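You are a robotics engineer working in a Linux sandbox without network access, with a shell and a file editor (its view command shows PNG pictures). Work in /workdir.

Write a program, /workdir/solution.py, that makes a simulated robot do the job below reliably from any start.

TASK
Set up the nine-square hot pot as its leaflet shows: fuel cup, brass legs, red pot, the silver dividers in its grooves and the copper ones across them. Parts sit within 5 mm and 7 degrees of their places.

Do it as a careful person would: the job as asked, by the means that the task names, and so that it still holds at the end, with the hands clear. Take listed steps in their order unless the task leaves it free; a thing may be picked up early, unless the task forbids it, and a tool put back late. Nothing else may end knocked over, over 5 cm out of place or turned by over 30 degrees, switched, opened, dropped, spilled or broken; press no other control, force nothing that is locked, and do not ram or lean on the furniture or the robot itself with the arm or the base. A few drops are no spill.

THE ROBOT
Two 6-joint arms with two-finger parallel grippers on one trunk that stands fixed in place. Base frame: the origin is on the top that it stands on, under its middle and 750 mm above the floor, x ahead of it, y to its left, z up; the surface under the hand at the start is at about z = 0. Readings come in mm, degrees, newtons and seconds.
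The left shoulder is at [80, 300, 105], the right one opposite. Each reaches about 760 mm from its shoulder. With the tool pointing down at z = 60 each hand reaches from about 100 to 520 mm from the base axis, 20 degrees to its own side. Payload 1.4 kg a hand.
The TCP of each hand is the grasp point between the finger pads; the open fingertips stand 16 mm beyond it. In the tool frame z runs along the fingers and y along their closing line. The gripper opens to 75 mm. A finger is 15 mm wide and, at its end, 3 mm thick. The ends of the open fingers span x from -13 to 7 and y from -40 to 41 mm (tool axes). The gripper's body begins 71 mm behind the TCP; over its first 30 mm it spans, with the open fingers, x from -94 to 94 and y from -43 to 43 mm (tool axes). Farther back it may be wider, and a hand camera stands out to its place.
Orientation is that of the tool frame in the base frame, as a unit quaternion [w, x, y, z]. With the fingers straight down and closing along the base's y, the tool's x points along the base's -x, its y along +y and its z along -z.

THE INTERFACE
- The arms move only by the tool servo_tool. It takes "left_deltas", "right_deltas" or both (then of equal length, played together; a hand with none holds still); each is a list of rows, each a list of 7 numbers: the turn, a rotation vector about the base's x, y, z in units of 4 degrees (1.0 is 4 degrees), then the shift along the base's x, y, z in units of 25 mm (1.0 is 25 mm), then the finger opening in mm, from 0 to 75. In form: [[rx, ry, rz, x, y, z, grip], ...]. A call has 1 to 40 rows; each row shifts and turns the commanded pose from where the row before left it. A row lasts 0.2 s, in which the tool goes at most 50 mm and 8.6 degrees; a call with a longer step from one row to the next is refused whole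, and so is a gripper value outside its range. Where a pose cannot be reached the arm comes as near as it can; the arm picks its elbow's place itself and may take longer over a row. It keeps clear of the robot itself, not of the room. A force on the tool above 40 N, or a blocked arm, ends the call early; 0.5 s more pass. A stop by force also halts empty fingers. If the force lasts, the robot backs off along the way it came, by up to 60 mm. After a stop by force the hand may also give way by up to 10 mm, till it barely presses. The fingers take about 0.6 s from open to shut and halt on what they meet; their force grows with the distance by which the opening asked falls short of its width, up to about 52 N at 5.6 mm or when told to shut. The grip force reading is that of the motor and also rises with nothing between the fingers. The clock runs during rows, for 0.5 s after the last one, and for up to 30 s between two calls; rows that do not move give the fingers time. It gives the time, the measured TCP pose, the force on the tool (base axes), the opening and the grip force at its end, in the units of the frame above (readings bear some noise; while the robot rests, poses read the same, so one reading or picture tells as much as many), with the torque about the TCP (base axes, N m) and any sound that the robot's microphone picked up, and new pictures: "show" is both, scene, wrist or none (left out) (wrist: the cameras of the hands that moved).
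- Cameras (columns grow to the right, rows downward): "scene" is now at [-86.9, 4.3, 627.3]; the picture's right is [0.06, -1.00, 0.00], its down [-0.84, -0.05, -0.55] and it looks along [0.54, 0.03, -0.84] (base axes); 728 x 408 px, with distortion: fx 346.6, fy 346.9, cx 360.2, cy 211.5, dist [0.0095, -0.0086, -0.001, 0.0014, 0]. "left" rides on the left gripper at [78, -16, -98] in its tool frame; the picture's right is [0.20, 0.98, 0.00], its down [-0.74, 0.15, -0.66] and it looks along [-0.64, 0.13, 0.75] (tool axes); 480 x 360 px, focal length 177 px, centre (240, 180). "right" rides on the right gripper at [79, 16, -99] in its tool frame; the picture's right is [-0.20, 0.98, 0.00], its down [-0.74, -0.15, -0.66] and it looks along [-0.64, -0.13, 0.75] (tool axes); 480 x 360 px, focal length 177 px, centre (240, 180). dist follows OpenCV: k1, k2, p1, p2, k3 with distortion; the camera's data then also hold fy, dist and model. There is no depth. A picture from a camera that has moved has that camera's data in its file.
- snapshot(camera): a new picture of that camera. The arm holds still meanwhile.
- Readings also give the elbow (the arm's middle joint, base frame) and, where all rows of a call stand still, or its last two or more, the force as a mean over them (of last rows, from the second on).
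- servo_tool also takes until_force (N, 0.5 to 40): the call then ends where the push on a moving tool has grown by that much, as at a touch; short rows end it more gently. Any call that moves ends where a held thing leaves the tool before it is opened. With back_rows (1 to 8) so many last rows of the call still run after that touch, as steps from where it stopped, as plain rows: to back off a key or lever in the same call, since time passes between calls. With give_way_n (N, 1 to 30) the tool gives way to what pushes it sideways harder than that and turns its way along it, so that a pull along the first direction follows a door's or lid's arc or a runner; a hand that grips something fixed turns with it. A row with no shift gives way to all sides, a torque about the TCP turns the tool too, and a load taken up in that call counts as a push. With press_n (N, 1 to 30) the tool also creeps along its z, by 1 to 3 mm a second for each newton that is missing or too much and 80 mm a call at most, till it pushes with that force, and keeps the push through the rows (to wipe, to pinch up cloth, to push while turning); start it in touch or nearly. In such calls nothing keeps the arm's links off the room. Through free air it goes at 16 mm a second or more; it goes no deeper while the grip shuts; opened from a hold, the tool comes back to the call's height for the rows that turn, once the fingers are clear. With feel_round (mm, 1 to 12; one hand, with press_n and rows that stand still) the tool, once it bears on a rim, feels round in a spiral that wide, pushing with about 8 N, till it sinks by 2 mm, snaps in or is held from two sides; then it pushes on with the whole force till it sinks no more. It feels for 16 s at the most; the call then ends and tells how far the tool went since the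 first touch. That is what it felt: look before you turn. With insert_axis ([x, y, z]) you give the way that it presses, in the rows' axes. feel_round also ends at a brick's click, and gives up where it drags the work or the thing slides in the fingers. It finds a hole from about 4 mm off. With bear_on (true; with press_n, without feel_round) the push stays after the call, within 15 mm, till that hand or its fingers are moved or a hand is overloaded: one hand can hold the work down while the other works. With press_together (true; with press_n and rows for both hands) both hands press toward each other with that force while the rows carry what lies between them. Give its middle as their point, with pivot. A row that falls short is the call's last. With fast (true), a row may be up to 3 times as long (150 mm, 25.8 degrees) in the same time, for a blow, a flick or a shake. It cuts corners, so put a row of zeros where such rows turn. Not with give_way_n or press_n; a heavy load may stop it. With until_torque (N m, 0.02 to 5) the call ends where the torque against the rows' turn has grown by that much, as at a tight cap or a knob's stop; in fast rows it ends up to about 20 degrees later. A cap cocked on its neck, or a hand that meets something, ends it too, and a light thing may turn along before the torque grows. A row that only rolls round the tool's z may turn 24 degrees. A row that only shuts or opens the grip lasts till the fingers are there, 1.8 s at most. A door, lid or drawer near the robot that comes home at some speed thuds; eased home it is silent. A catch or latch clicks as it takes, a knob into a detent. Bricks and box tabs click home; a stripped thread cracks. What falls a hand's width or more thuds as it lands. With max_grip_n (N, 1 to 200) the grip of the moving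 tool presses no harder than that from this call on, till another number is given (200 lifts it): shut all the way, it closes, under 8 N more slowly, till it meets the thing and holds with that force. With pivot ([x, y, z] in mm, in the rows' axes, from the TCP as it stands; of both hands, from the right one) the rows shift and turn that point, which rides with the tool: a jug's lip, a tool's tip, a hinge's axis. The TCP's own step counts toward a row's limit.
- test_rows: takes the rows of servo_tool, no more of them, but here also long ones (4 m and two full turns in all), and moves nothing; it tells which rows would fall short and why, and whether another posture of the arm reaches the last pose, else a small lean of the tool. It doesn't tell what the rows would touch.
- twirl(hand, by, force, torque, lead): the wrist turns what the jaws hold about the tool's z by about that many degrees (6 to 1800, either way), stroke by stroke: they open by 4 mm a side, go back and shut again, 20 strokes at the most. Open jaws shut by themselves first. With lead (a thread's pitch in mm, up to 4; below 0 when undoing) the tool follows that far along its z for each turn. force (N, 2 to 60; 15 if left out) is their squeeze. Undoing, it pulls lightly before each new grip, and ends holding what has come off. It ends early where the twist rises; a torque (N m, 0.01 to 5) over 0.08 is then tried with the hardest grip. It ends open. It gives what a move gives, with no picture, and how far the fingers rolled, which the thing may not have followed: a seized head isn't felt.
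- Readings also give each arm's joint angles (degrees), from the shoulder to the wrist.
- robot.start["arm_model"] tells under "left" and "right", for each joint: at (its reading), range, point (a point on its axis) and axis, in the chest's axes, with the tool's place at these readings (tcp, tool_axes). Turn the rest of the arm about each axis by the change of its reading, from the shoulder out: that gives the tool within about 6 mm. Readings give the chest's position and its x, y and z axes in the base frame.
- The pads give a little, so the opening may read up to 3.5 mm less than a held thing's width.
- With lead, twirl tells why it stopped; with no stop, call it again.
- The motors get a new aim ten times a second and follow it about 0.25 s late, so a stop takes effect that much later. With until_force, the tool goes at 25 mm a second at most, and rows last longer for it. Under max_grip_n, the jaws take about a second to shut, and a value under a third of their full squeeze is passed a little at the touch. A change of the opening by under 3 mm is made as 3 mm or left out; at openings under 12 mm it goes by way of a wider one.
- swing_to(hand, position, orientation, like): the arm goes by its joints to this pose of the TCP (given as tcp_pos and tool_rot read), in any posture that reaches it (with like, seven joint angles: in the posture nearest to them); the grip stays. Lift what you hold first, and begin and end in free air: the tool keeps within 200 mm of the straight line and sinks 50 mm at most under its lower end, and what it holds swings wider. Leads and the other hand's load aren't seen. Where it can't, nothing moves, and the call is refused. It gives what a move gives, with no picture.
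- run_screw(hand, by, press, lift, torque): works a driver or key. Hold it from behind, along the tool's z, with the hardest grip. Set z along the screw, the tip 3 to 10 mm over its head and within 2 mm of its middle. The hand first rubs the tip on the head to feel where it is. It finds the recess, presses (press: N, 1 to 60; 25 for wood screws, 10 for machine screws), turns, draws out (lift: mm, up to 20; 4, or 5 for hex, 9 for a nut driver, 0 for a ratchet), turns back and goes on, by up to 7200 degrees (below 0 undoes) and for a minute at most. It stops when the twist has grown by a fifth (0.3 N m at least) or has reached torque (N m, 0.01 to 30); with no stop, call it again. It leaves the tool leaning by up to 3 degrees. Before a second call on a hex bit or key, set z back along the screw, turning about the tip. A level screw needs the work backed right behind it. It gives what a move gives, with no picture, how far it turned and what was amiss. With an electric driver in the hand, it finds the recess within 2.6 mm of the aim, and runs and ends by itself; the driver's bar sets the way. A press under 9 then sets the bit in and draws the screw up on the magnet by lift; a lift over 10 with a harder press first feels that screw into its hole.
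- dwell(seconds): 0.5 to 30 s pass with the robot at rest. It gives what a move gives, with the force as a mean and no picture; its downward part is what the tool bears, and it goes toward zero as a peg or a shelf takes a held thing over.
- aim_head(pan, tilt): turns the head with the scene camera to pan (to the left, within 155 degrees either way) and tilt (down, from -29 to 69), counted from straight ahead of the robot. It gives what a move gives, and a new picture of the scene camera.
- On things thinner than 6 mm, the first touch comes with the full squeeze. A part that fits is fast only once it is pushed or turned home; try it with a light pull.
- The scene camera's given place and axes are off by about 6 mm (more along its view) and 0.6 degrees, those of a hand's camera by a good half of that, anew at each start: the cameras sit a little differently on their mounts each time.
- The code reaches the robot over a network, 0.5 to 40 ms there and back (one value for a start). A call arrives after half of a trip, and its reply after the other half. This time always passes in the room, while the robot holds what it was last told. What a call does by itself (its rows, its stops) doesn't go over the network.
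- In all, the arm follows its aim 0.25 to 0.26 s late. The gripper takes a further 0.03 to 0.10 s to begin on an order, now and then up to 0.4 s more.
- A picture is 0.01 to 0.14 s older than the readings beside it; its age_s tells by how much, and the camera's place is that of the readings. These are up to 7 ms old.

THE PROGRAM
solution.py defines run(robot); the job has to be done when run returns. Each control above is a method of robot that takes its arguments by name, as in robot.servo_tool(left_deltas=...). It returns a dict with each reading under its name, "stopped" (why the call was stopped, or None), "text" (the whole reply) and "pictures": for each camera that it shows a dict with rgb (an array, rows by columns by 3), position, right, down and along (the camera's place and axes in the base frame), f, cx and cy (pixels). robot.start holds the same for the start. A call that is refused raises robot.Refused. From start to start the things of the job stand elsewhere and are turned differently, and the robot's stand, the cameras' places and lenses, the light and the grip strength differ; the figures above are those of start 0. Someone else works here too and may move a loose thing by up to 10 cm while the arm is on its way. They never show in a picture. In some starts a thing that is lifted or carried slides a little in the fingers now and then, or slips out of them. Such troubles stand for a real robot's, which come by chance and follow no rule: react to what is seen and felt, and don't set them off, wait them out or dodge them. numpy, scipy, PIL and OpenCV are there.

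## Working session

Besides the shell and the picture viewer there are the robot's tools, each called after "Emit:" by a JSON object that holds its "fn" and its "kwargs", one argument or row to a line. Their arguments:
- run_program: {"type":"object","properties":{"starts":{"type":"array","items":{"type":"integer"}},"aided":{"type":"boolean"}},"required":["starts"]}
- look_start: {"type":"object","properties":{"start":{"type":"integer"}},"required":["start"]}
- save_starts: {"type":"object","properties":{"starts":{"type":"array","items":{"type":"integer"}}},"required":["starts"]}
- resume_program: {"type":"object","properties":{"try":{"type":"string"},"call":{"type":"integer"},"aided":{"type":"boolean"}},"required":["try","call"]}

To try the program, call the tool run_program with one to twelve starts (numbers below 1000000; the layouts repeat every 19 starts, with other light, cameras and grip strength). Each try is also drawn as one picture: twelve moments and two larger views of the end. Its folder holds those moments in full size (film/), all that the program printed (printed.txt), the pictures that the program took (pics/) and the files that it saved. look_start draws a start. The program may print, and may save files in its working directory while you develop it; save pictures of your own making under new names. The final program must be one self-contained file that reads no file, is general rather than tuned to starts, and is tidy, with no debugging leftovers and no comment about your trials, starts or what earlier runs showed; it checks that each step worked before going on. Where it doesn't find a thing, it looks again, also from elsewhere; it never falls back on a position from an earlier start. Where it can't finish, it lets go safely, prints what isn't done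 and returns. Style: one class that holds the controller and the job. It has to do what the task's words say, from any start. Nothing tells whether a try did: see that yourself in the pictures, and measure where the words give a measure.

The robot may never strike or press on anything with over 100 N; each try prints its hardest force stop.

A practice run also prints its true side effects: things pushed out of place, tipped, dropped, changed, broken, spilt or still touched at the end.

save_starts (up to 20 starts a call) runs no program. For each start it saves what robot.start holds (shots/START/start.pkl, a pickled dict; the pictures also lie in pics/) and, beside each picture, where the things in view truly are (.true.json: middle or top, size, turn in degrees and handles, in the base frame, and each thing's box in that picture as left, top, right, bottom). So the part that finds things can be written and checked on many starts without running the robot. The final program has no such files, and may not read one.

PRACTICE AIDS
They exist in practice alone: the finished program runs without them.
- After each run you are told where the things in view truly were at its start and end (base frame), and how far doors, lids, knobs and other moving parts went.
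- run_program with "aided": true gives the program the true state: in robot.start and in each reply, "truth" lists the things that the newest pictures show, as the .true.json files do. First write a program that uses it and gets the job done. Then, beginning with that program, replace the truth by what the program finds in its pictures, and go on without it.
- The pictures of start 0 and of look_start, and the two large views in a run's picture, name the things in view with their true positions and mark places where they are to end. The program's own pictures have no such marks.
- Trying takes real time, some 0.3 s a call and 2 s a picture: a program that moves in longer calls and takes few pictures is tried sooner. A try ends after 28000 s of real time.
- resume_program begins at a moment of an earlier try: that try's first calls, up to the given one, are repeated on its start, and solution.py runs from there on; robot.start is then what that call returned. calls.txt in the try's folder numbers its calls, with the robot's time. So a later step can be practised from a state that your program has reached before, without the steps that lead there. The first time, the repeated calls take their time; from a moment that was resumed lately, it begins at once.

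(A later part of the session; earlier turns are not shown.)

```bash
cd /workdir && cat src/p2.py
```

```text
# --------------------------------------------------------------------------------------- the job

STANDING = spread(40, 40, .15, .05, .05, 6)
ARM_PLAY = spread(.6, .6, .5, .12, .12, .15)
IMAGE_JITTER = spread(.1, .1, .1, .03, .03, .03)
NUDGED = spread(8, 8, 0, 0, 0, 4)
UNSETTLED = spread(3, 3, 3, 3, 3, 3)
UNSEATED = spread(3, 3, 4, 1, 3, 2)
JOLTED = spread(2, .3, 0, 2.5, 0, .3)
GOOD_FIT, SHARP_FIT = 0.6, 0.88
CLUTTER = 65
HEAD_TILT = 58
LONGEST_ROW = 49, 8.4
STAND_OFF, FINGERTIP, SHOVE = 62, 13, 40
HAND_OVER_COST = 12
LOAD_SAG = spread(3, 3, 3, 1.5, 1.5, .5)
LITTLE_SEEN = 12
MOST_TROUBLES, MOST_FUMBLES = 20, 3
NOWHERE = pose(z=-1000)


class HotPot:
    """The controller (estimation, planning, motion) and the job. Trouble raises RuntimeError."""

    def __init__(self, robot):
        self.robot = robot
        self.reading = robot.start
        self.goal = {hand: self.read_pose(hand) for hand in SIDE}
        self.command = dict(self.goal)
        self.opening = {hand: min(75.0, self.reading[f'{hand}_gripper_width']) for hand in SIDE}
        self.held = dict.fromkeys(SIDE)
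        self.grasp = dict.fromkeys(SIDE)
        self.seated = {}
        self.lost = {}
        self.loose = set()
        self.plan, self.failures, self.fumbles = None, [], 0
        self.surveyed, self.backdrop = False, None
        self.bounds = 560, 1000, -1000
        self.turn_costs = {}
        self.shares = {camera: [SHARP_FIT] for camera in ('scene', *SIDE)}
        self.random = np.random.default_rng(0)
        self.frames = {}
        self.state, self.covariance = np.zeros(0), np.zeros((0, 0))
        for hand in SIDE:
            self.attach(f'{hand} base', None, pose(60, 300 * SIDE[hand]), spread(4, 4, 3, .4, .4, .1))
            self.attach(f'{hand} joints', f'{hand} base', None, np.radians([1.2, 1.2, 1.2, 2.2, 1.5, 2.5]))
            self.attach(f'{hand} sag', f'{hand} joints', pose(), np.zeros(6))
            self.attach(hand, f'{hand} sag', pose(), ARM_PLAY)
            self.attach(f'{hand} camera', hand, camera_mount(hand), spread(3, 2.2, 3, .25, .25, .25))
        self.attach('scene camera', None, pose(), np.zeros(6))
        for name in LOOKS:
            self.attach(name, None, NOWHERE, STANDING)
        for name, (x, y) in RACKED.items():
            self.attach(name, 'rack', pose(x, y, 8), spread(1.5, .3, .1, 1, .1, .2))

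    # ---- frames and their uncertainty

    def attach(self, name, parent, rest, sigma):
        """Sets a frame anew, at the given pose in its parent and with the given uncertainty."""
        if name in self.frames:
            slot = self.frames[name].slot
        else:
            slot = slice(len(self.state), len(self.state) + 6)
            self.state, self.covariance = np.pad(self.state, (0, 6)), np.pad(self.covariance, (0, 6))
        self.frames[name] = Record(parent=parent, rest=rest, slot=slot)
        self.state[slot] = self.covariance[slot] = self.covariance[:, slot] = 0
        self.loosen(name, sigma)

    def loosen(self, name, sigma, axes=np.eye(4)):
        """Adds to a frame's uncertainty, given in the axes of a pose in that frame."""
        slot, root = self.frames[name].slot, adjoint(axes) * sigma
        self.covariance[slot, slot] += root @ root.T

    def local(self, name):
        """A frame's pose in its parent."""
        frame = self.frames[name]
        if frame.rest is not None:
            return frame.rest @ from_twist(self.state[frame.slot])
        hand = kind_of(name)
        q = self.read_joints(hand) + np.degrees(self.state[frame.slot])
        return invert(self.frames[frame.parent].rest) @ forward(hand, q)

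    def where(self, name):
        return pose() if name is None else self.where(self.frames[name].parent) @ self.local(name)

    def sensitivity(self, name):
        """The frame's twist in the base frame for each change of the state."""
        if name is None:
            return np.zeros((6, len(self.state)))
        frame = self.frames[name]
        result = self.sensitivity(frame.parent)
        result[:, frame.slot] = adjoint(self.where(name))
        if frame.rest is None:
            hand = kind_of(name)
            q = self.read_joints(hand) + np.degrees(self.state[frame.slot])
            back = invert(forward(hand, q))
            nudged = [difference(pose(), back @ forward(hand, q + step)) for step in np.eye(6) * 0.05]
            result[:, frame.slot] = result[:, frame.slot] @ np.transpose(nudged) / math.radians(0.05)
        return result

    def things(self):
        return [name for name in self.frames if kind_of(name) in SHAPES]

    def read_pose(self, hand):
        w, *axis = self.reading[f'{hand}_tool_rot']
        sine = np.linalg.norm(axis) + 1e-12
        return from_twist([*self.reading[f'{hand}_tcp_pos'], *np.multiply(axis, 2 * math.atan2(sine, w) / sine)])

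    def read_joints(self, hand):
        return joints(hand, self.read_pose(hand))

    def read_push(self, hand):
        """The upward force on the tool."""
        return self.reading.get(f'{hand}_mean force', self.reading[f'{hand}_ft_force'])[2]

    def read_width(self, hand):
        return self.reading[f'{hand}_gripper_width']

    def arm_errors(self, hand):
        """What is known of an arm's errors: at its base, in its joints and at its tool."""
        base = self.local(f'{hand} base') @ invert(self.frames[f'{hand} base'].rest)
        offsets = np.degrees(self.state[self.frames[f'{hand} joints'].slot])
        return base, offsets, self.local(f'{hand} sag') @ self.local(hand)

    def motors(self, hand, T):
        """The joint readings at which the tool is truly at T."""
        base, offsets, tip = self.arm_errors(hand)
        return joints(hand, invert(base) @ T @ invert(tip)) - offsets

    def tool_at(self, hand, q):
        base, offsets, tip = self.arm_errors(hand)
        return base @ forward(hand, q + offsets) @ tip

    # ---- seeing

    def make_view(self, camera, picture):
        image = np.sqrt(picture['rgb'].astype('f4') + 6)
        smooth = cv2.blur(image, (1, 3))
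        grain = np.median(np.linalg.norm(smooth[:, 1:] - smooth[:, :-1], axis=2))
        return Record(camera=camera, rgb=picture['rgb'], image=image, floor=max(0.15, 1.5 * grain),
                      colours=colour_maps(picture['rgb']),
                      focal=np.array([picture['f'], picture.get('fy', picture['f'])]),
                      centre=np.array([picture['cx'], picture['cy']]) - 0.5,
                      distortion=picture.get('dist', np.zeros(4))[:4])

    def snapshot(self, camera):
        return self.make_view(camera, self.robot.snapshot(camera=camera)['pictures'][camera])

    def aim_head(self, pan, tilt):
        self.reading, self.backdrop = self.robot.aim_head(pan=pan, tilt=tilt), None
        picture = self.reading['pictures']['scene']
        axes = [picture[key] for key in ('right', 'down', 'along')]
        self.attach('scene camera', None, from_axes(picture['position'], axes), spread(4, 4, 7, .5, .5, .5))
        return self.make_view('scene', picture)

    def features(self, name):
        """A thing's edge pieces and coloured points; the rack's include those of the parts in it."""
        model = SHAPES[kind_of(name)]
        edges, skin = model.edges, dict(model.skin)
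        for part in self.things():
            if name == 'rack' == self.frames[part].parent:
                model, T = SHAPES[kind_of(part)], self.local(part)
                edges = np.r_[edges, apply(T, model.edges)]
                for colour, points in model.skin.items():
                    skin[colour] = np.r_[skin.get(colour, points[:0]), apply(T, points)]
        return edges, skin

    def unhidden(self, view, points, hiders):
        """Which points the camera sees past the hiders and the arms, and at which pixels."""
        camera = self.where(f'{view.camera} camera')
        eye, seen = camera[:3, 3], apply(invert(camera), points)
        pixels = project(view, seen)
        clear = (seen[:, 2] > 20) & (pixels > 3).all(1) & (pixels < np.array(view.rgb.shape[1::-1]) - 4).all(1)
        hiders = [(SHAPES[kind_of(name)], self.where(name), -0.3) for name in hiders]
        for hand in SIDE:
            if hand == view.camera:
                hiders.append((gripper_shape(hand, self.read_width(hand)), self.where(hand), 0.5))
                continue
            balls = self.balls_now(hand)
            rays = points - eye
            along = np.clip(rays @ (balls[:, :3] - eye).T / (rays * rays).sum(1)[:, None], 0, 1)
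            miss = np.linalg.norm(eye + along[..., None] * rays[:, None] - balls[:, :3], axis=2)
            clear &= (miss > balls[:, 3]).all(1)
        for model, place, margin in hiders:
            back = invert(place)
            clear[clear] = ~hidden(apply(back, points[clear]), apply(back, eye), model, margin)
        return clear, pixels

    def visible(self, view, name, hiders):
        """Those of a thing's features that the camera should see."""
        T, (edges, skin) = self.where(name), self.features(name)
        points = np.tensordot([[.8, .2], [.2, .8]], edges, (1, 1)).reshape(-1, 3)
        clear, pixels = self.unhidden(view, apply(T, points), hiders)
        first, second = pixels.reshape(2, -1, 2)
        edges = edges[clear.reshape(2, -1).all(0) & (np.linalg.norm(first - second, axis=1) > 1)]
        return edges, {colour: points[self.unhidden(view, apply(T, points), hiders)[0]]
                       for colour, points in skin.items()}

    def fit(self, view, name, reach=14, edges=None):
        """Updates the filter by fitting a thing's edges to a picture; tells how well they match."""
        camera = f'{view.camera} camera'
        self.attach('lens', camera, pose(), IMAGE_JITTER)
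        start, chosen = self.state.copy(), edges
        for stage, width in enumerate((reach, min(reach, 4), 1.5, 1.8, 1.2, 0.9, 0.7, 0.7)):
            place = self.where(name)
            if edges is None and stage in (0, 2, 4):
                chosen = self.visible(view, name, self.things())[0]
            if len(chosen) < 6:
                self.state = start
                return Record(share=0.0, surprise=0.0, evidence=0.0)
            T = invert(self.where('lens')) @ place
            J = adjoint(invert(place)) @ (self.sensitivity(name) - self.sensitivity('lens'))
            prior = J @ self.covariance @ J.T
            inverse, mean = np.linalg.inv(prior), J @ (start - self.state)
            if stage < 3:
                twist = self.feel_about(view, T, chosen, mean, prior, width)
            else:
                offsets, contrast, weight, slope = scan(view, T, chosen, 4, power=3)
                miss, trust = nearest_edges(offsets, contrast, view.floor, width)
                gain = trust * weight
                gain /= 0.25 * max(1.0, gain.sum() / 25)
                information = slope.T @ (slope * gain[:, None])
                twist = np.linalg.solve(information + inverse, slope.T @ (gain * miss) + inverse @ mean)
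            update = self.covariance @ J.T @ inverse
            self.state = start + update @ (twist - mean)
        self.covariance = self.covariance - update @ (prior - np.linalg.inv(information + inverse)) @ update.T
        self.covariance = (self.covariance + self.covariance.T) / 2
        matched = (trust > 0) & (np.abs(miss) < 0.8)
        surprise = math.sqrt((twist - mean) @ inverse @ (twist - mean))
        return Record(share=np.average(matched, weights=weight), surprise=surprise,
                      evidence=weight @ (trust - 0.3) - 0.2 * surprise ** 2)

    def feel_about(self, view, T, edges, mean, prior, width):
        """Searches the likely twists, to some px either way, for the one that matches best."""
        offsets, contrast, weight, slope = scan(view, T, edges, round(2.5 * width) + 2)
        root = np.linalg.cholesky(prior)
        slope = slope @ root
        moves = slope.T @ slope / len(slope)
        if np.trace(moves) < (width / 3) ** 2:
            return np.zeros(6)
        response = contrast / (contrast + 3 * view.floor) * weight[:, None]
        blur = max(1.2, width / 3)
        response = gaussian_filter1d(response, blur) - 0.6 * gaussian_filter1d(response, 4 * blur)
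        centre, cloud = np.zeros(6), np.linalg.inv(np.eye(6) / 2 + moves / width ** 2)
        mean = np.linalg.solve(root, mean)
        for _ in range(7):
            tries = self.random.multivariate_normal(centre, cloud, 1200)
            column = np.clip(np.rint((tries @ slope.T - offsets[0]) * 2).astype(int), 0, len(offsets) - 1)
            score = response[np.arange(len(slope)), column].sum(1) * min(1, 60 / weight.sum())
            best = tries[np.argsort(0.08 * np.square(tries - mean).sum(1) - score)[:50]]
            centre, cloud = best.mean(0), 1.5 * np.cov(best.T)
        return root @ centre

    def in_sight(self, view, name):
        """Whether enough of a thing should show in a picture to measure it."""
        T = invert(self.where(f'{view.camera} camera')) @ self.where(name)
        ends = project(view, apply(T, self.visible(view, name, self.things())[0]))
        return np.minimum(np.linalg.norm(ends[:, 0] - ends[:, 1], axis=1) / 8, 1).sum() > LITTLE_SEEN

    def memory(self):
        return self.state.copy(), self.covariance.copy(), dict(self.frames)

    def recall(self, memory):
        self.state, self.covariance, self.frames = memory[0].copy(), memory[1].copy(), dict(memory[2])

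    def convincing(self, view, match):
        """Whether a fit is a good one, by the measure of what that camera usually gives."""
        usual = np.median(self.shares[view.camera])
        return match.share >= GOOD_FIT * min(1, usual / SHARP_FIT) and match.surprise < 5

    def see(self, view, name, *doubt, reach=14):
        """Measures a thing in a picture, with some added doubt; keeps the result only if it convinces."""
        before = self.memory()
        if doubt:
            self.loosen(*doubt)
        match = self.fit(view, name, reach)
        if self.convincing(view, match):
            self.shares[view.camera].append(match.share)
            return True
        self.recall(before)
        return False

    def search(self, view, name):
        """Looks for a thing that stands anywhere on the table."""
        looks, camera, maps = LOOKS[name], self.where(f'{view.camera} camera'), edge_maps(view)
        places = lattice(range(110, 580, 4), range(-520, 521, 4))
        score = np.zeros(len(places))
        if looks.rim:
            rim = pieces([circle(*looks.rim, 32)], 30)
            score += 3 * np.concatenate([edge_score(view, maps, camera, rim, chunk)
                                         for chunk in np.array_split(places, 8)])
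        if looks.disc:
            colour, radius, height = looks.disc
            for scale, factor in ((0.4, 0.4), (0.8, 0.6), (1.6, -0.6)):
                score += factor * colour_score(view, camera, {colour: circle(scale * radius, height, 12)}, places)
        before, guesses, old = self.memory(), [], self.where(name)
        heading = math.degrees(math.atan2(old[1, 0], old[0, 0]))
        turn = min(looks.period, 180 if self.surveyed else 360) // 2
        for _ in range(3):
            centre = places[score.argmax()]
            score[np.linalg.norm(places - centre, axis=1) < (40 if looks.rim else 90)] = -9
            guess, yaws = pose(*centre, heading), range(-turn, turn + 1, 3)
            if not looks.rim:
                guess = self.best_pose(view, maps, name, guess, yaws[::2], range(-90, 91, 9), 0)[1]
                yaws = range(-9, 10, 2)
            guesses.append(self.best_pose(view, maps, name, guess, yaws, range(-8, 9, 2), 3))
        self.attach(name, None, max(guesses, key=lambda guess: guess[0])[1], STANDING)
        if self.see(view, name, reach=2):
            return True
        self.recall(before)
        return False

    def best_pose(self, view, maps, name, T, yaws, steps, edge_weight):
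        """Of the poses turned and shifted from T, the one that matches a picture best, with its score."""
        camera = self.where(f'{view.camera} camera')
        places = T[:3, 3] + lattice(steps, steps)
        family = [other for other in self.things() if self.frames[other].parent == name] + [name]
        best = -9, T
        for count, yaw in enumerate(yaws):
            turned = pose(yaw=yaw) @ pose(*-T[:3, 3]) @ T
            if count % 4 == 0:
                self.attach(name, None, pose(*T[:3, 3]) @ turned, STANDING)
                edges, skin = self.visible(view, name, family)
            score = colour_score(view, camera, {c: apply(turned, points) for c, points in skin.items()}, places)
            if edge_weight and len(edges):
                score += edge_weight * edge_score(view, maps, camera, apply(turned, edges), places)
            if score.max() > best[0]:
                best = score.max(), pose(*places[score.argmax()]) @ turned
        return best

    # ---- planning

    def arm_balls(self, hand, q, carried):
        """Balls (x, y, z, radius) over an arm at the joint readings q, the carried ones first."""
        base, offsets, tip = self.arm_errors(hand)
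        shoulder, elbow, wrist, tool = links(hand, q + offsets)
        arm = np.r_[np.linspace(shoulder, elbow, 6), np.linspace(elbow, wrist, 6)[1:]]
        centres = apply(base, np.r_[apply(tool @ tip, carried[:, :3]), arm])
        return np.c_[centres, np.r_[carried[:, 3], [45] * 5, 58, [42] * 5]]

    def balls_now(self, hand):
        return self.arm_balls(hand, self.read_joints(hand), hand_balls(hand, self.read_width(hand)))
```

```bash
cd /workdir && sed -n 1,470p src/p3.py
```

```text
    def clearance(self, hand, path, opening, other_arm=(), load=None, skip=(), leeway=0):
        """The gap between an arm with its load (kind, pose in the hand) and all else, along a path.

        With leeway, the arm counts as that much slimmer, though less so at the thin fingertips.
        """
        carried = hand_balls(hand, opening)
        if load:
            points = apply(load[1], SHAPES[load[0]].edges[::2].mean(1))
            carried = np.r_[carried, np.c_[points, np.zeros(len(points))]]
        balls = np.array([self.arm_balls(hand, q, carried) for q in path])
        centres, radii, count = balls[..., :3], balls[..., 3], len(carried)
        x, y, z = centres.transpose(2, 0, 1)
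        back, left, right = self.bounds
        gap = np.minimum.reduce([z, (back - x) * 0.9 + z * 0.43,
                                 np.maximum(z - CLUTTER, np.minimum(left - y, y - right))])
        others = np.array([*MAST, *other_arm])
        apart = cdist(centres.reshape(-1, 3), others[:, :3]) - others[:, 3] - 6
        gap = np.minimum(gap, apart.min(1).reshape(gap.shape))
        own = np.linalg.norm(centres[:, :count, None] - centres[:, None, count:count + 4], axis=3)
        gap[:, :count] = np.minimum(gap[:, :count], own.min(2) - radii[0, count])
        for name in self.things():
            if name not in (*skip, self.held[hand]):
                model, points = SHAPES[kind_of(name)], apply(invert(self.where(name)), centres)
                near = np.linalg.norm(points - model.centre, axis=2) - radii < model.radius + 25
                depth = np.tensordot(points[near], model.planes[..., :3], (1, 2)) + model.planes[..., 3]
                gap[near] = np.minimum(gap[near], depth.max(2).min(1))
        return np.delete(gap - radii + np.minimum(leeway, 2 + radii / 2), count, 1).min(1)

    def load_of(self, hand):
        name = self.held[hand]
        return name and (kind_of(name), self.local(name))

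    def nearest(self, hand, T):
        """Joint readings that put the tool at or near T, leaning it if the joint limits demand it."""
        for _ in range(20):
            q = self.motors(hand, T)
            q += max(0, LOW[2] + 2.5 - q[2]) * np.array([0, -0.49, 1, -0.51, 0, 0])
            allowed = np.clip(q, LOW + 2.5, HIGH - 2.5)
            if np.abs(q - allowed).max() < 0.1:
                break
            T = np.c_[self.tool_at(hand, allowed)[:, :3], T[:, 3]]
        return allowed

    def straight(self, hand, A, B):
        twist = difference(A, B)
        count = math.ceil(max(size(twist)[0] / 10, size(twist)[1] / 3, 1))
        return [self.nearest(hand, displaced(A, twist * t)) for t in np.linspace(0, 1, count + 1)]

    def swing(self, hand, a, b):
        """A path between joint readings that keeps to an even height and keeps the load upright."""
        A, B = self.tool_at(hand, a), self.tool_at(hand, b)
        up = self.local(self.held[hand])[:3, 2] if self.held[hand] else None
        count = math.ceil(max(size(difference(A, B))[0] / 14, np.abs(b - a).max() / 4, 1))
        path = []
        for t in np.linspace(0, 1, count + 1):
            T, blend = self.tool_at(hand, a + t * (b - a)), A + t * (B - A)
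            T[2, 3] = blend[2, 3]
            if up is not None:
                T = displaced(T, [0, 0, 0, *np.cross(T[:3, :3] @ up, blend[:3, :3] @ up)])
            path.append(self.nearest(hand, T))
        return path

    def route(self, hand, T, opening):
        """A path to T that passes well over all things: up, across and down."""
        start, best = self.tool_at(hand, joints(hand, self.goal[hand])), (-np.inf, None)
        for height, inward in itertools.product(range(0, 301, 30), (0, 70, -30)):
            if 0 < height < min(start[2, 3], T[2, 3]):
                continue
            ups = []
            for end in (start, T):
                toward = np.r_[[60, 300 * SIDE[hand]] - end[:2, 3], 0]
                high = raised(end, max(0, height - end[2, 3]))
                aside = pose(*toward * inward / np.linalg.norm(toward)) @ high
                ups.append(self.straight(hand, end, high) + self.straight(hand, high, aside) if inward > 0
                           else self.straight(hand, end, aside))
            path = ups[0] + self.swing(hand, ups[0][-1], ups[1][-1]) + ups[1][::-1]
            gap = self.clearance(hand, path, opening, self.balls_now(OTHER[hand]), self.load_of(hand))
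            places = np.array([forward(hand, q)[:3, 3] for q in path])
            near_ends = [gap[i] - 2 + 0.15 * np.linalg.norm(places - places[i], axis=1) for i in (0, -1)]
            slack = (gap - np.minimum(22, np.minimum(*near_ends))).min() - 25 * cramped(path)
            if slack >= 0:
                return path
            if slack > best[0] and gap.min() > min(-2 * min(self.fumbles, 3), gap[0] - 3, gap[-1] - 3):
                best = slack, path
        if best[1] is None:
            raise RuntimeError(f'the {hand} arm has no clear way')
        return best[1]

    def strain(self, hand, T, rise, leeway=0):
        """The cost, as to the joint limits, of bringing the tool to T and straight up from there.

        With leeway, the limits may make the tool lean a little.
        """
        spare = room(self.motors(hand, T))
        if spare > 3:
            spare = min(spare, room(self.motors(hand, raised(T, rise))))
        cost = tightness(spare, 3, 14)
        if leeway and -15 < spare <= 3:
            low, high = (max(size(difference(end, self.tool_at(hand, self.nearest(hand, end)))))
                         for end in (T, raised(T, rise)))
            cost = 13 + tightness(0.8 * leeway - max(2 * low, high), 0, 5)
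        tried = sum(side == hand and np.less(size(difference(T, tool)), 22).all() for side, tool in self.failures)
        return cost + 8 * tried

    def crowding(self, hand, T, opening, leeway, skip=()):
        """The cost, as to the things around, of bringing the open hand down and to T along its fingers."""
        path = [self.nearest(hand, backed(T, distance)) for distance in (0, 15, 40, STAND_OFF)]
        if path[-1][2] < LOW[2] + 8:
            return np.inf
        path += [self.nearest(hand, raised(backed(T, distance), 45)) for distance in (0, STAND_OFF)]
        return tightness(self.clearance(hand, path, opening, skip=skip, leeway=leeway).min(), 2, 10)

    def open_seats(self, kind):
        taken = [seat for name, seat in self.seated.items() if kind_of(name) == kind]
        return [seat for seat in range(len(KINDS[kind].seats)) if seat not in taken]

    def plan_seating(self, hand, kind, seat, grasp, leeway):
        """The best way for a hand to fill a seat with a part in that grasp, or None."""
        if grasp.seating == np.inf:
            return None
        spec, options = KINDS[kind], []
        for turn in spec.turns:
            place = spec.seats[seat] @ pose(yaw=turn)
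            T = self.where(spec.base) @ place @ grasp.pose
            options.append(Record(hand=hand, name=self.held[hand], spec=spec, seat=seat, place=place, tool=T,
                                  cost=grasp.seating + self.turn_costs.get((kind, turn), 0)
                                  + self.strain(hand, T, spec.hover, leeway)))
        skip = self.held.values() if self.holder() else self.loose
        return cheapest(options, lambda plan: self.crowding(hand, plan.tool, grasp.opening, leeway, skip))

    def weigh_turns(self):
        """The copper dividers leave the least choice of grasps, so the pot is turned to suit them."""
        hand = 'left' if self.where('rack')[1, 3] > self.where('plate')[1, 3] else 'right'
        pot, copper = KINDS['pot'], KINDS['copper']
        central = [grasp for grasp in copper.grasps if abs(grasp.pose[0, 3]) < 5 and grasp.seating < 6]
        for turn in pot.turns:
            base = self.where('plate') @ pot.seats[0] @ pose(yaw=turn)
            self.turn_costs['pot', turn] = sum(
                min(20, *(grasp.seating + self.strain(hand, base @ seat @ grasp.pose, copper.hover)
                          for grasp in central)) for seat in copper.seats)

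    def ways_to_fill(self, kind, seat):
        """What it costs each hand to fill a seat from each grasp, with as little leeway as will do."""
        for leeway in range(2 * np.clip(self.fumbles - 1, 0, 3), 7, 2):
            plans = {hand: [self.plan_seating(hand, kind, seat, grasp, leeway) for grasp in KINDS[kind].grasps]
                     for hand in SIDE}
            costs = {hand: np.array([plan.cost if plan else np.inf for plan in plans[hand]]) for hand in SIDE}
            least = min(map(np.min, costs.values()))
            if least < np.inf:
                break
        return Record(seat=seat, leeway=leeway, costs=costs, least=least)

    def with_hand_over(self, kind, costs):
        """The same costs, if the part may change hands once more on its way."""
        grasps, result = KINDS[kind].grasps, dict(costs)
        for hand in SIDE:
            onward = costs[OTHER[hand]] + [grasp.cost for grasp in grasps]
            useful = np.flatnonzero(onward < np.inf)
            useful = self.random.permutation(useful)[:160]
            if len(useful):
                gaps = gaps_between(hand, grasps, [grasps[i] for i in useful])
                passed = HAND_OVER_COST + (tightness(gaps, 5, 22) + onward[useful]).min(1)
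                result[hand] = np.minimum(costs[hand], passed)
        return result

    def present_grasp(self, hand):
        return changed(self.grasp[hand], pose=invert(self.local(self.held[hand])))

    def plan_as_held(self, hand, kind, ways):
        """How to seat the held part, or None; a grasp that was fit for it gets more leeway once it has slid."""
        grasp = self.present_grasp(hand)
        was_fit = self.plan_seating(hand, kind, ways.seat, changed(grasp, pose=grasp.first), ways.leeway + 1)
        return self.plan_seating(hand, kind, ways.seat, grasp, ways.leeway + (5 if was_fit else 1))

    def plan_pick(self, names, costs, tight):
        """The best hand, part and grasp for picking up one of some like parts, or None.

        In a tight spot, the fingers open only just enough, and they may lean or brush what is near.
        """
        spec = KINDS[kind_of(names[0])]
        grasps = [changed(grasp, opening=grasp.width + 7) if tight else grasp for grasp in spec.grasps]
        options = [Record(hand=hand, name=name, grasp=grasp, tool=self.where(name) @ grasp.pose,
                          cost=grasp.cost + cost)
                   for name in names for hand in SIDE for grasp, cost in zip(grasps, costs[hand]) if cost < np.inf]
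        leeway, weight, flattest, rise = (7, 3, 0.2, spec.sunk + 3) if tight else (0, 1, -0.2, spec.sunk + 25)

        def effort(plan):
            cost = self.strain(plan.hand, plan.tool, rise, leeway) if plan.tool[2, 2] < flattest else np.inf
            if cost < np.inf:
                cost += weight * self.crowding(plan.hand, plan.tool, plan.grasp.opening, leeway)
            return cost

        return cheapest(options, effort)

    def plan_hand_over(self, giver, costs):
        """The best grasp and meeting place for the other hand to take the held part, or None."""
        taker, name = OTHER[giver], self.held[giver]
        grasps = KINDS[kind_of(name)].grasps
        gaps = gaps_between(giver, [self.present_grasp(giver)], grasps)[0]
        options = [Record(hand=taker, name=name, grasp=grasp, tool=None, cost=grasp.cost + cost)
                   for grasp, cost in zip(grasps, costs[taker] + tightness(gaps, 2, 22))]

        def effort(plan):
            plan.meeting = self.plan_meeting(name, {giver: self.present_grasp(giver), taker: plan.grasp})
            return plan.meeting.cost if plan.meeting else np.inf

        return cheapest(sorted(options, key=lambda plan: plan.cost)[:12], effort)

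    def plan_meeting(self, name, grasps):
        """A pose for a part at which both hands reach it in their grasps, or None."""
        left, right = grasps['left'].pose, grasps['right'].pose
        across = backed(left, 100)[:3, 3] - backed(right, 100)[:3, 3]
        ahead = np.cross(across, -left[:3, 2] - right[:3, 2]) + 1e-6
        axes = [axis / np.linalg.norm(axis) for axis in (ahead, across, np.cross(ahead, across))]
        back = invert(from_axes((left + right)[:3, 3] / 2, axes))
        options = []
        for values in self.random.uniform((180, -170, 110, -35, -100, -30), (420, 170, 300, 35, 40, 30), (500, 6)):
            place = pose(*values) @ back
            if kind_of(name) == 'pot':
                place = pose(*place[:3, 3], yaw=math.degrees(math.atan2(place[1, 0], place[0, 0])))
            spare = min(room(joints(hand, backed(place @ grasps[hand].pose, distance)))
                        for hand in SIDE for distance in (0, STAND_OFF))
            options.append(Record(place=place, cost=tightness(spare, 7, 22) + (1 - place[2, 2]) / 2))

        def effort(meeting):
            q = {hand: self.motors(hand, meeting.place @ grasps[hand].pose) for hand in SIDE}
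            arms = [self.arm_balls(hand, q[hand], hand_balls(hand, grasps[hand].opening)) for hand in SIDE]
            around = min(self.clearance(hand, [q[hand]], 50, load=(kind_of(name), invert(grasps[hand].pose)),
                                        skip=[name])[0] for hand in SIDE)
            upper, whole = [arm[GRIPPER_BALLS:] for arm in arms], arms[::-1]
            apart = min((cdist(a[:, :3], b[:, :3]) - a[:, 3:] - b[:, 3]).min() for a, b in zip(upper, whole))
            return tightness(around, 15, 35) + tightness(apart, 8, 25)

        return cheapest(options, effort)

    def plan_taking(self, kind, ways):
        """The next grasp on the way to filling a seat: a pick, or a hand-over if a part is held."""
        giver = self.holder()
        waiting = [name for name in self.things() if kind_of(name) == kind and name not in self.seated]
        fallen = [name for name in waiting if name in self.loose]
        for names, tight in [(fallen, False)] * bool(fallen) + [(waiting, False), (waiting, True)]:
            costs, enough = ways.costs, ways.least + HAND_OVER_COST + 2
            for _ in range(4):
                plan = self.plan_hand_over(giver, costs) if giver else self.plan_pick(names, costs, tight)
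                if plan and (giver or plan.cost < enough):
                    return plan
                costs, enough = self.with_hand_over(kind, costs), np.inf
        raise RuntimeError(f'no hand can bring the {kind} to its place')

    def plan_shove(self, name):
        """The best way for a fingertip to drag or push a fallen part into the open, or None."""
        T, (spots, normals) = self.where(name), KINDS[kind_of(name)].wrapping
        points, normals = apply(T, spots), normals @ T[:3, :3].T
        heights = cv2.dilate(self.relief(skip=name), np.ones((3, 3)))
        nearby, options = cv2.blur(heights, (25, 25)), []
        for way in circle(SHOVE, 0, 16)[1:]:
            blocked = sum(np.maximum(sample(ground, cells(points + share * way)) - points[:, 2], 0).mean()
                          for ground, share in ((heights, 0.3), (heights, 0.6), (heights, 1), (nearby, 1)))
            for spot in points[(normals[:, 2] > 0.8) | (normals @ way < -0.7 * SHOVE)]:
                cost = 5 * blocked + (np.linalg.norm((spot - points.mean(0))[:2]) - spot[2]) / 8
                options += [Record(hand=hand, way=way, cost=cost + tilt / 15,
                                   tool=backed(pose(*spot - way / 4, yaw, -tilt) @ DOWN, FINGERTIP))
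                            for hand in SIDE for yaw in range(-135, 136, 45) for tilt in (0, 35)]
        return cheapest(options, lambda plan: sum(
            self.strain(plan.hand, tool, 30) + self.crowding(plan.hand, tool, 0, 4, [name])
            for tool in (plan.tool, pose(*plan.way) @ plan.tool)))

    def holder(self):
        return next((hand for hand in SIDE if self.held[hand]), None)

    # ---- moving

    def play(self, hand, poses, rest=2, **options):
        """Sends the tool through poses, given as they are read, and lets it come to rest."""
        twists = []
        for twist in map(difference, [self.goal[hand]] + poses, poses):
            count = 1 + int(max(np.divide(size(twist), LONGEST_ROW)))
            twists += [twist / count] * count
        twists += [np.zeros(6)] * rest
        rows = [[*np.r_[np.degrees(t[3:]) / 4, t[:3] / 25].tolist(), float(self.opening[hand])] for t in twists]
        before = self.read_pose(hand)
        for first in range(0, len(rows), 40):
            self.reading = self.robot.servo_tool(**{f'{hand}_deltas': rows[first:first + 40]}, **options)
            stop = self.reading['stopped'] or 'out of reach' in self.reading['text'] and 'out of reach'
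            if stop:
                break
        self.forget_play(hand, *size(difference(before, self.read_pose(hand))))
        self.goal[hand] = poses[-1] if poses else self.goal[hand]
        self.command[hand] = functools.reduce(displaced, twists, self.command[hand])
        short, askew = size(difference(self.read_pose(hand), self.goal[hand]))
        if stop or short > 25 or askew > 8:
            self.goal[hand] = self.command[hand] = self.read_pose(hand)
            raise RuntimeError(f'the {hand} arm stopped short: {stop or "held back"}')
        if any(map(self.emptied, SIDE)):
            raise RuntimeError('a part has slipped out')

    def emptied(self, hand):
        return self.held[hand] is not None and self.read_width(hand) < 0.5 * self.grasp[hand].width

    def forget_play(self, hand, distance, angle):
        """The further an arm has moved, the less is known of the play in its joints."""
        kept, slot = math.exp(-distance / 120 - angle / 40) * 0.9, self.frames[hand].slot
        self.state[slot] *= kept
        self.covariance[slot] *= kept
        self.covariance[:, slot] *= kept
        self.loosen(hand, ARM_PLAY * math.sqrt(1 - kept ** 2))
        self.loosen(f'{hand} joints', np.full(6, math.radians(0.04) * math.sqrt(distance / 300)))

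    def follow(self, hand, path, pace):
        """Runs along joint readings, easing in and out, at the most pace mm in a row."""
        poses = [self.goal[hand]] + [forward(hand, q) for q in path]
        path = np.array([joints(hand, poses[0])] + path)
        steps = [size(difference(a, b)) for a, b in zip(poses, poses[1:])]
        effort = np.cumsum([0] + [max(mm / pace, angle / min(8, pace / 4), 1e-6) for mm, angle in steps])
        t = np.linspace(0, 1, math.ceil(1.5 * effort[-1]) + 1)[1:]
        timed = np.transpose([np.interp(effort[-1] * t * t * (3 - 2 * t), effort, q) for q in path.T])
        self.play(hand, [forward(hand, q) for q in timed])

    def move(self, hand, T, pace=15):
        self.follow(hand, self.straight(hand, self.tool_at(hand, joints(hand, self.goal[hand])), T), pace)

    def travel(self, hand, T):
        if not self.laden(hand):
            self.goal[hand] = self.command[hand]
        path = self.route(hand, T, self.read_width(hand) if self.held[hand] else self.opening[hand])
        self.follow(hand, path, 28 if self.held[hand] else 44)

    def laden(self, hand):
        return self.held[hand] is not None and KINDS[kind_of(self.held[hand])].heavy

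    def trim(self, hand, tolerance=0.6):
        """Makes up for the distance by which the soft arm has come to rest off its goal."""
        goal = self.goal[hand]
        for _ in range(3):
            error = difference(self.read_pose(hand), goal)
            near = np.linalg.norm(error[:3] * [1, 1, 0.5]) < tolerance and size(error)[1] < 0.7 * tolerance
            if near or size(difference(self.read_pose(hand), self.command[hand]))[1] > 2.8 + 3 * self.laden(hand):
                return
            self.goal[hand] = displaced(goal, -0.8 * error)
            self.play(hand, [goal])

    def unload(self, hand):
        """Lets the seat take a part's weight, so that the arm doesn't spring when the fingers open."""
        T = self.where(hand)
        self.attach(f'{hand} sag', f'{hand} joints', pose(), np.zeros(6))
        self.goal[hand] = self.command[hand]
        self.move(hand, T, 4)

    def grip(self, hand, opening, **options):
        self.opening[hand] = opening
        self.play(hand, [], rest=5, **options)

    def park(self, *hands):
        for hand in hands:
            if np.abs(self.read_joints(hand) - PARKED).max() > 8:
                self.travel(hand, self.tool_at(hand, PARKED))

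    # ---- finding things

    def gaze(self, hand, point, roll=0, lean=0, tilt=28):
        """Points a hand's camera at a place from a safe height, and takes a picture."""
        azimuth = math.degrees(math.atan2(point[1] - 300 * SIDE[hand], point[0] - 60))
        self.park(OTHER[hand])
        for share, distance in itertools.product((1, 0.7, 0.4, 0), (150, 185, 220)):
            T = (pose(*point, yaw=azimuth, pitch=(28 - tilt) * share - 28, roll=lean * share)
                 @ pose(z=distance, yaw=roll * share) @ DOWN)
            q = self.nearest(hand, T)
            if size(difference(T, self.tool_at(hand, q)))[1] < 12 and self.clearance(hand, [q], 75)[0] > 30:
                break
        self.travel(hand, T)
        return self.snapshot(hand)

    def views_of_table(self):
        """Pictures from more and more places: the head's first, then the hands'."""
        self.park(*SIDE)
        yield self.snapshot('scene')
        for pan in (20, -20, 0):
            yield self.aim_head(pan, HEAD_TILT)
        for hand, x, y in itertools.product(SIDE, (250, 420), (50, 280)):
            if not self.held[hand]:
                yield self.gaze(hand, (x, y * SIDE[hand], 70))

    def find(self, names):
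        views = self.views_of_table()
        while names:
            view = next(views, None)
            if view is None:
                raise RuntimeError(f'the {names[0]} is nowhere to be seen')
            names = [name for name in names if not self.search(view, name)]

    def check_mount(self, hand):
        """Finds how a hand's camera sits on its mount from where it sees the fingers."""
        good = 0
        for opening in (75, 36, 55, 20, 66, 45):
            self.grip(hand, opening)
            before = self.memory()
            result = self.fit(self.snapshot(hand), hand, 4, gripper_shape(hand, self.read_width(hand)).edges)
            if result.share < 0.75 or result.surprise > 4:
                self.recall(before)
            good += result.share >= 0.75 and result.surprise <= 4
            if good == 2:
                return

    def survey(self):
        """Finds the things, and learns each arm's errors by looking at them from several sides."""
        for hand in SIDE:
            T = self.where(hand)
            self.move(hand, raised(T, max(0, 185 - T[2, 3])), 25)
        for hand in SIDE:
            self.park(hand)
            self.check_mount(hand)
        self.aim_head(0, HEAD_TILT)
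        self.find(list(LOOKS))
        self.fence()
        for hand, own in (('right', 'rack'), ('left', 'pot')):
            for name, roll, lean in (('plate', 0, 0), ('plate', 70, 12), ('plate', -70, -12), (own, 0, 0)):
                view = self.gaze(hand, self.where(name)[:3, 3] + [0, 0, 25 if name == 'plate' else 55], roll, lean)
                if self.see(view, name):
                    for other in LOOKS:
                        if other != name:
                            self.see(view, other)
        self.weigh_turns()
        self.surveyed = True

    def fence(self, old=(0, 0, 0)):
        """Beyond the job's things the table isn't known to be free: behind, to the left and right."""
        points = np.concatenate([apply(self.where(name), SHAPES[kind_of(name)].edges[:, 0])
                                 for name in self.things() if name not in self.held.values()])
        bounds = points[:, 0].max() + 12, points[:, 1].max() + 45, points[:, 1].min() - 45
        self.bounds = max(bounds[0], old[0]), max(bounds[1], old[1]), min(bounds[2], old[2])

    def locate(self, view, name):
        """Measures a thing anew, as far as it is in sight; tells if it is about where it was."""
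        return not self.in_sight(view, name) or self.see(view, name) or self.see(view, name, name, NUDGED)

    def lose(self, name):
        """Notes that a part is no longer where it was."""
        self.lost[name] = self.where(name)
        self.seated.pop(name, None)
        self.loose.discard(name)
        self.attach(name, None, NOWHERE, STANDING)

    def seat_under(self, name, ray=np.zeros(3)):
        """The seat that a part is found to sit in, with the exact place there; or None.

        Along its own length, and along the ray on which it was seen, its place is known less well.
        """
        spec = KINDS[kind_of(name)]
        middle = pose(*spec.shape.centre)
        found = self.where(name) @ middle
        for (seat, place), turn in itertools.product(enumerate(spec.seats), spec.turns):
            place = place @ pose(yaw=turn)
            error = difference(self.where(spec.base) @ place @ middle, found)
            for axis in (ray, found[:3, 0]):
                error[:3] -= 0.5 * axis * (axis @ error[:3])
            if size(error)[0] < 4.5 and np.degrees(np.abs(error[3:])).max() < 5.5:
                return seat, place
        return None

    def sits(self, view, name):
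        """Measures a seated part with an open mind; tells if it is in its seat, as far as it shows."""
        if not self.in_sight(view, name):
            return True
        before, centre = self.memory(), SHAPES[kind_of(name)].centre
        ray = apply(self.where(name), centre) - self.where(f'{view.camera} camera')[:3, 3]
        seat = (self.see(view, name, name, UNSEATED, pose(*centre), reach=4)
                and self.seat_under(name, ray / np.linalg.norm(ray)))
        self.recall(before)
        return bool(seat)
```

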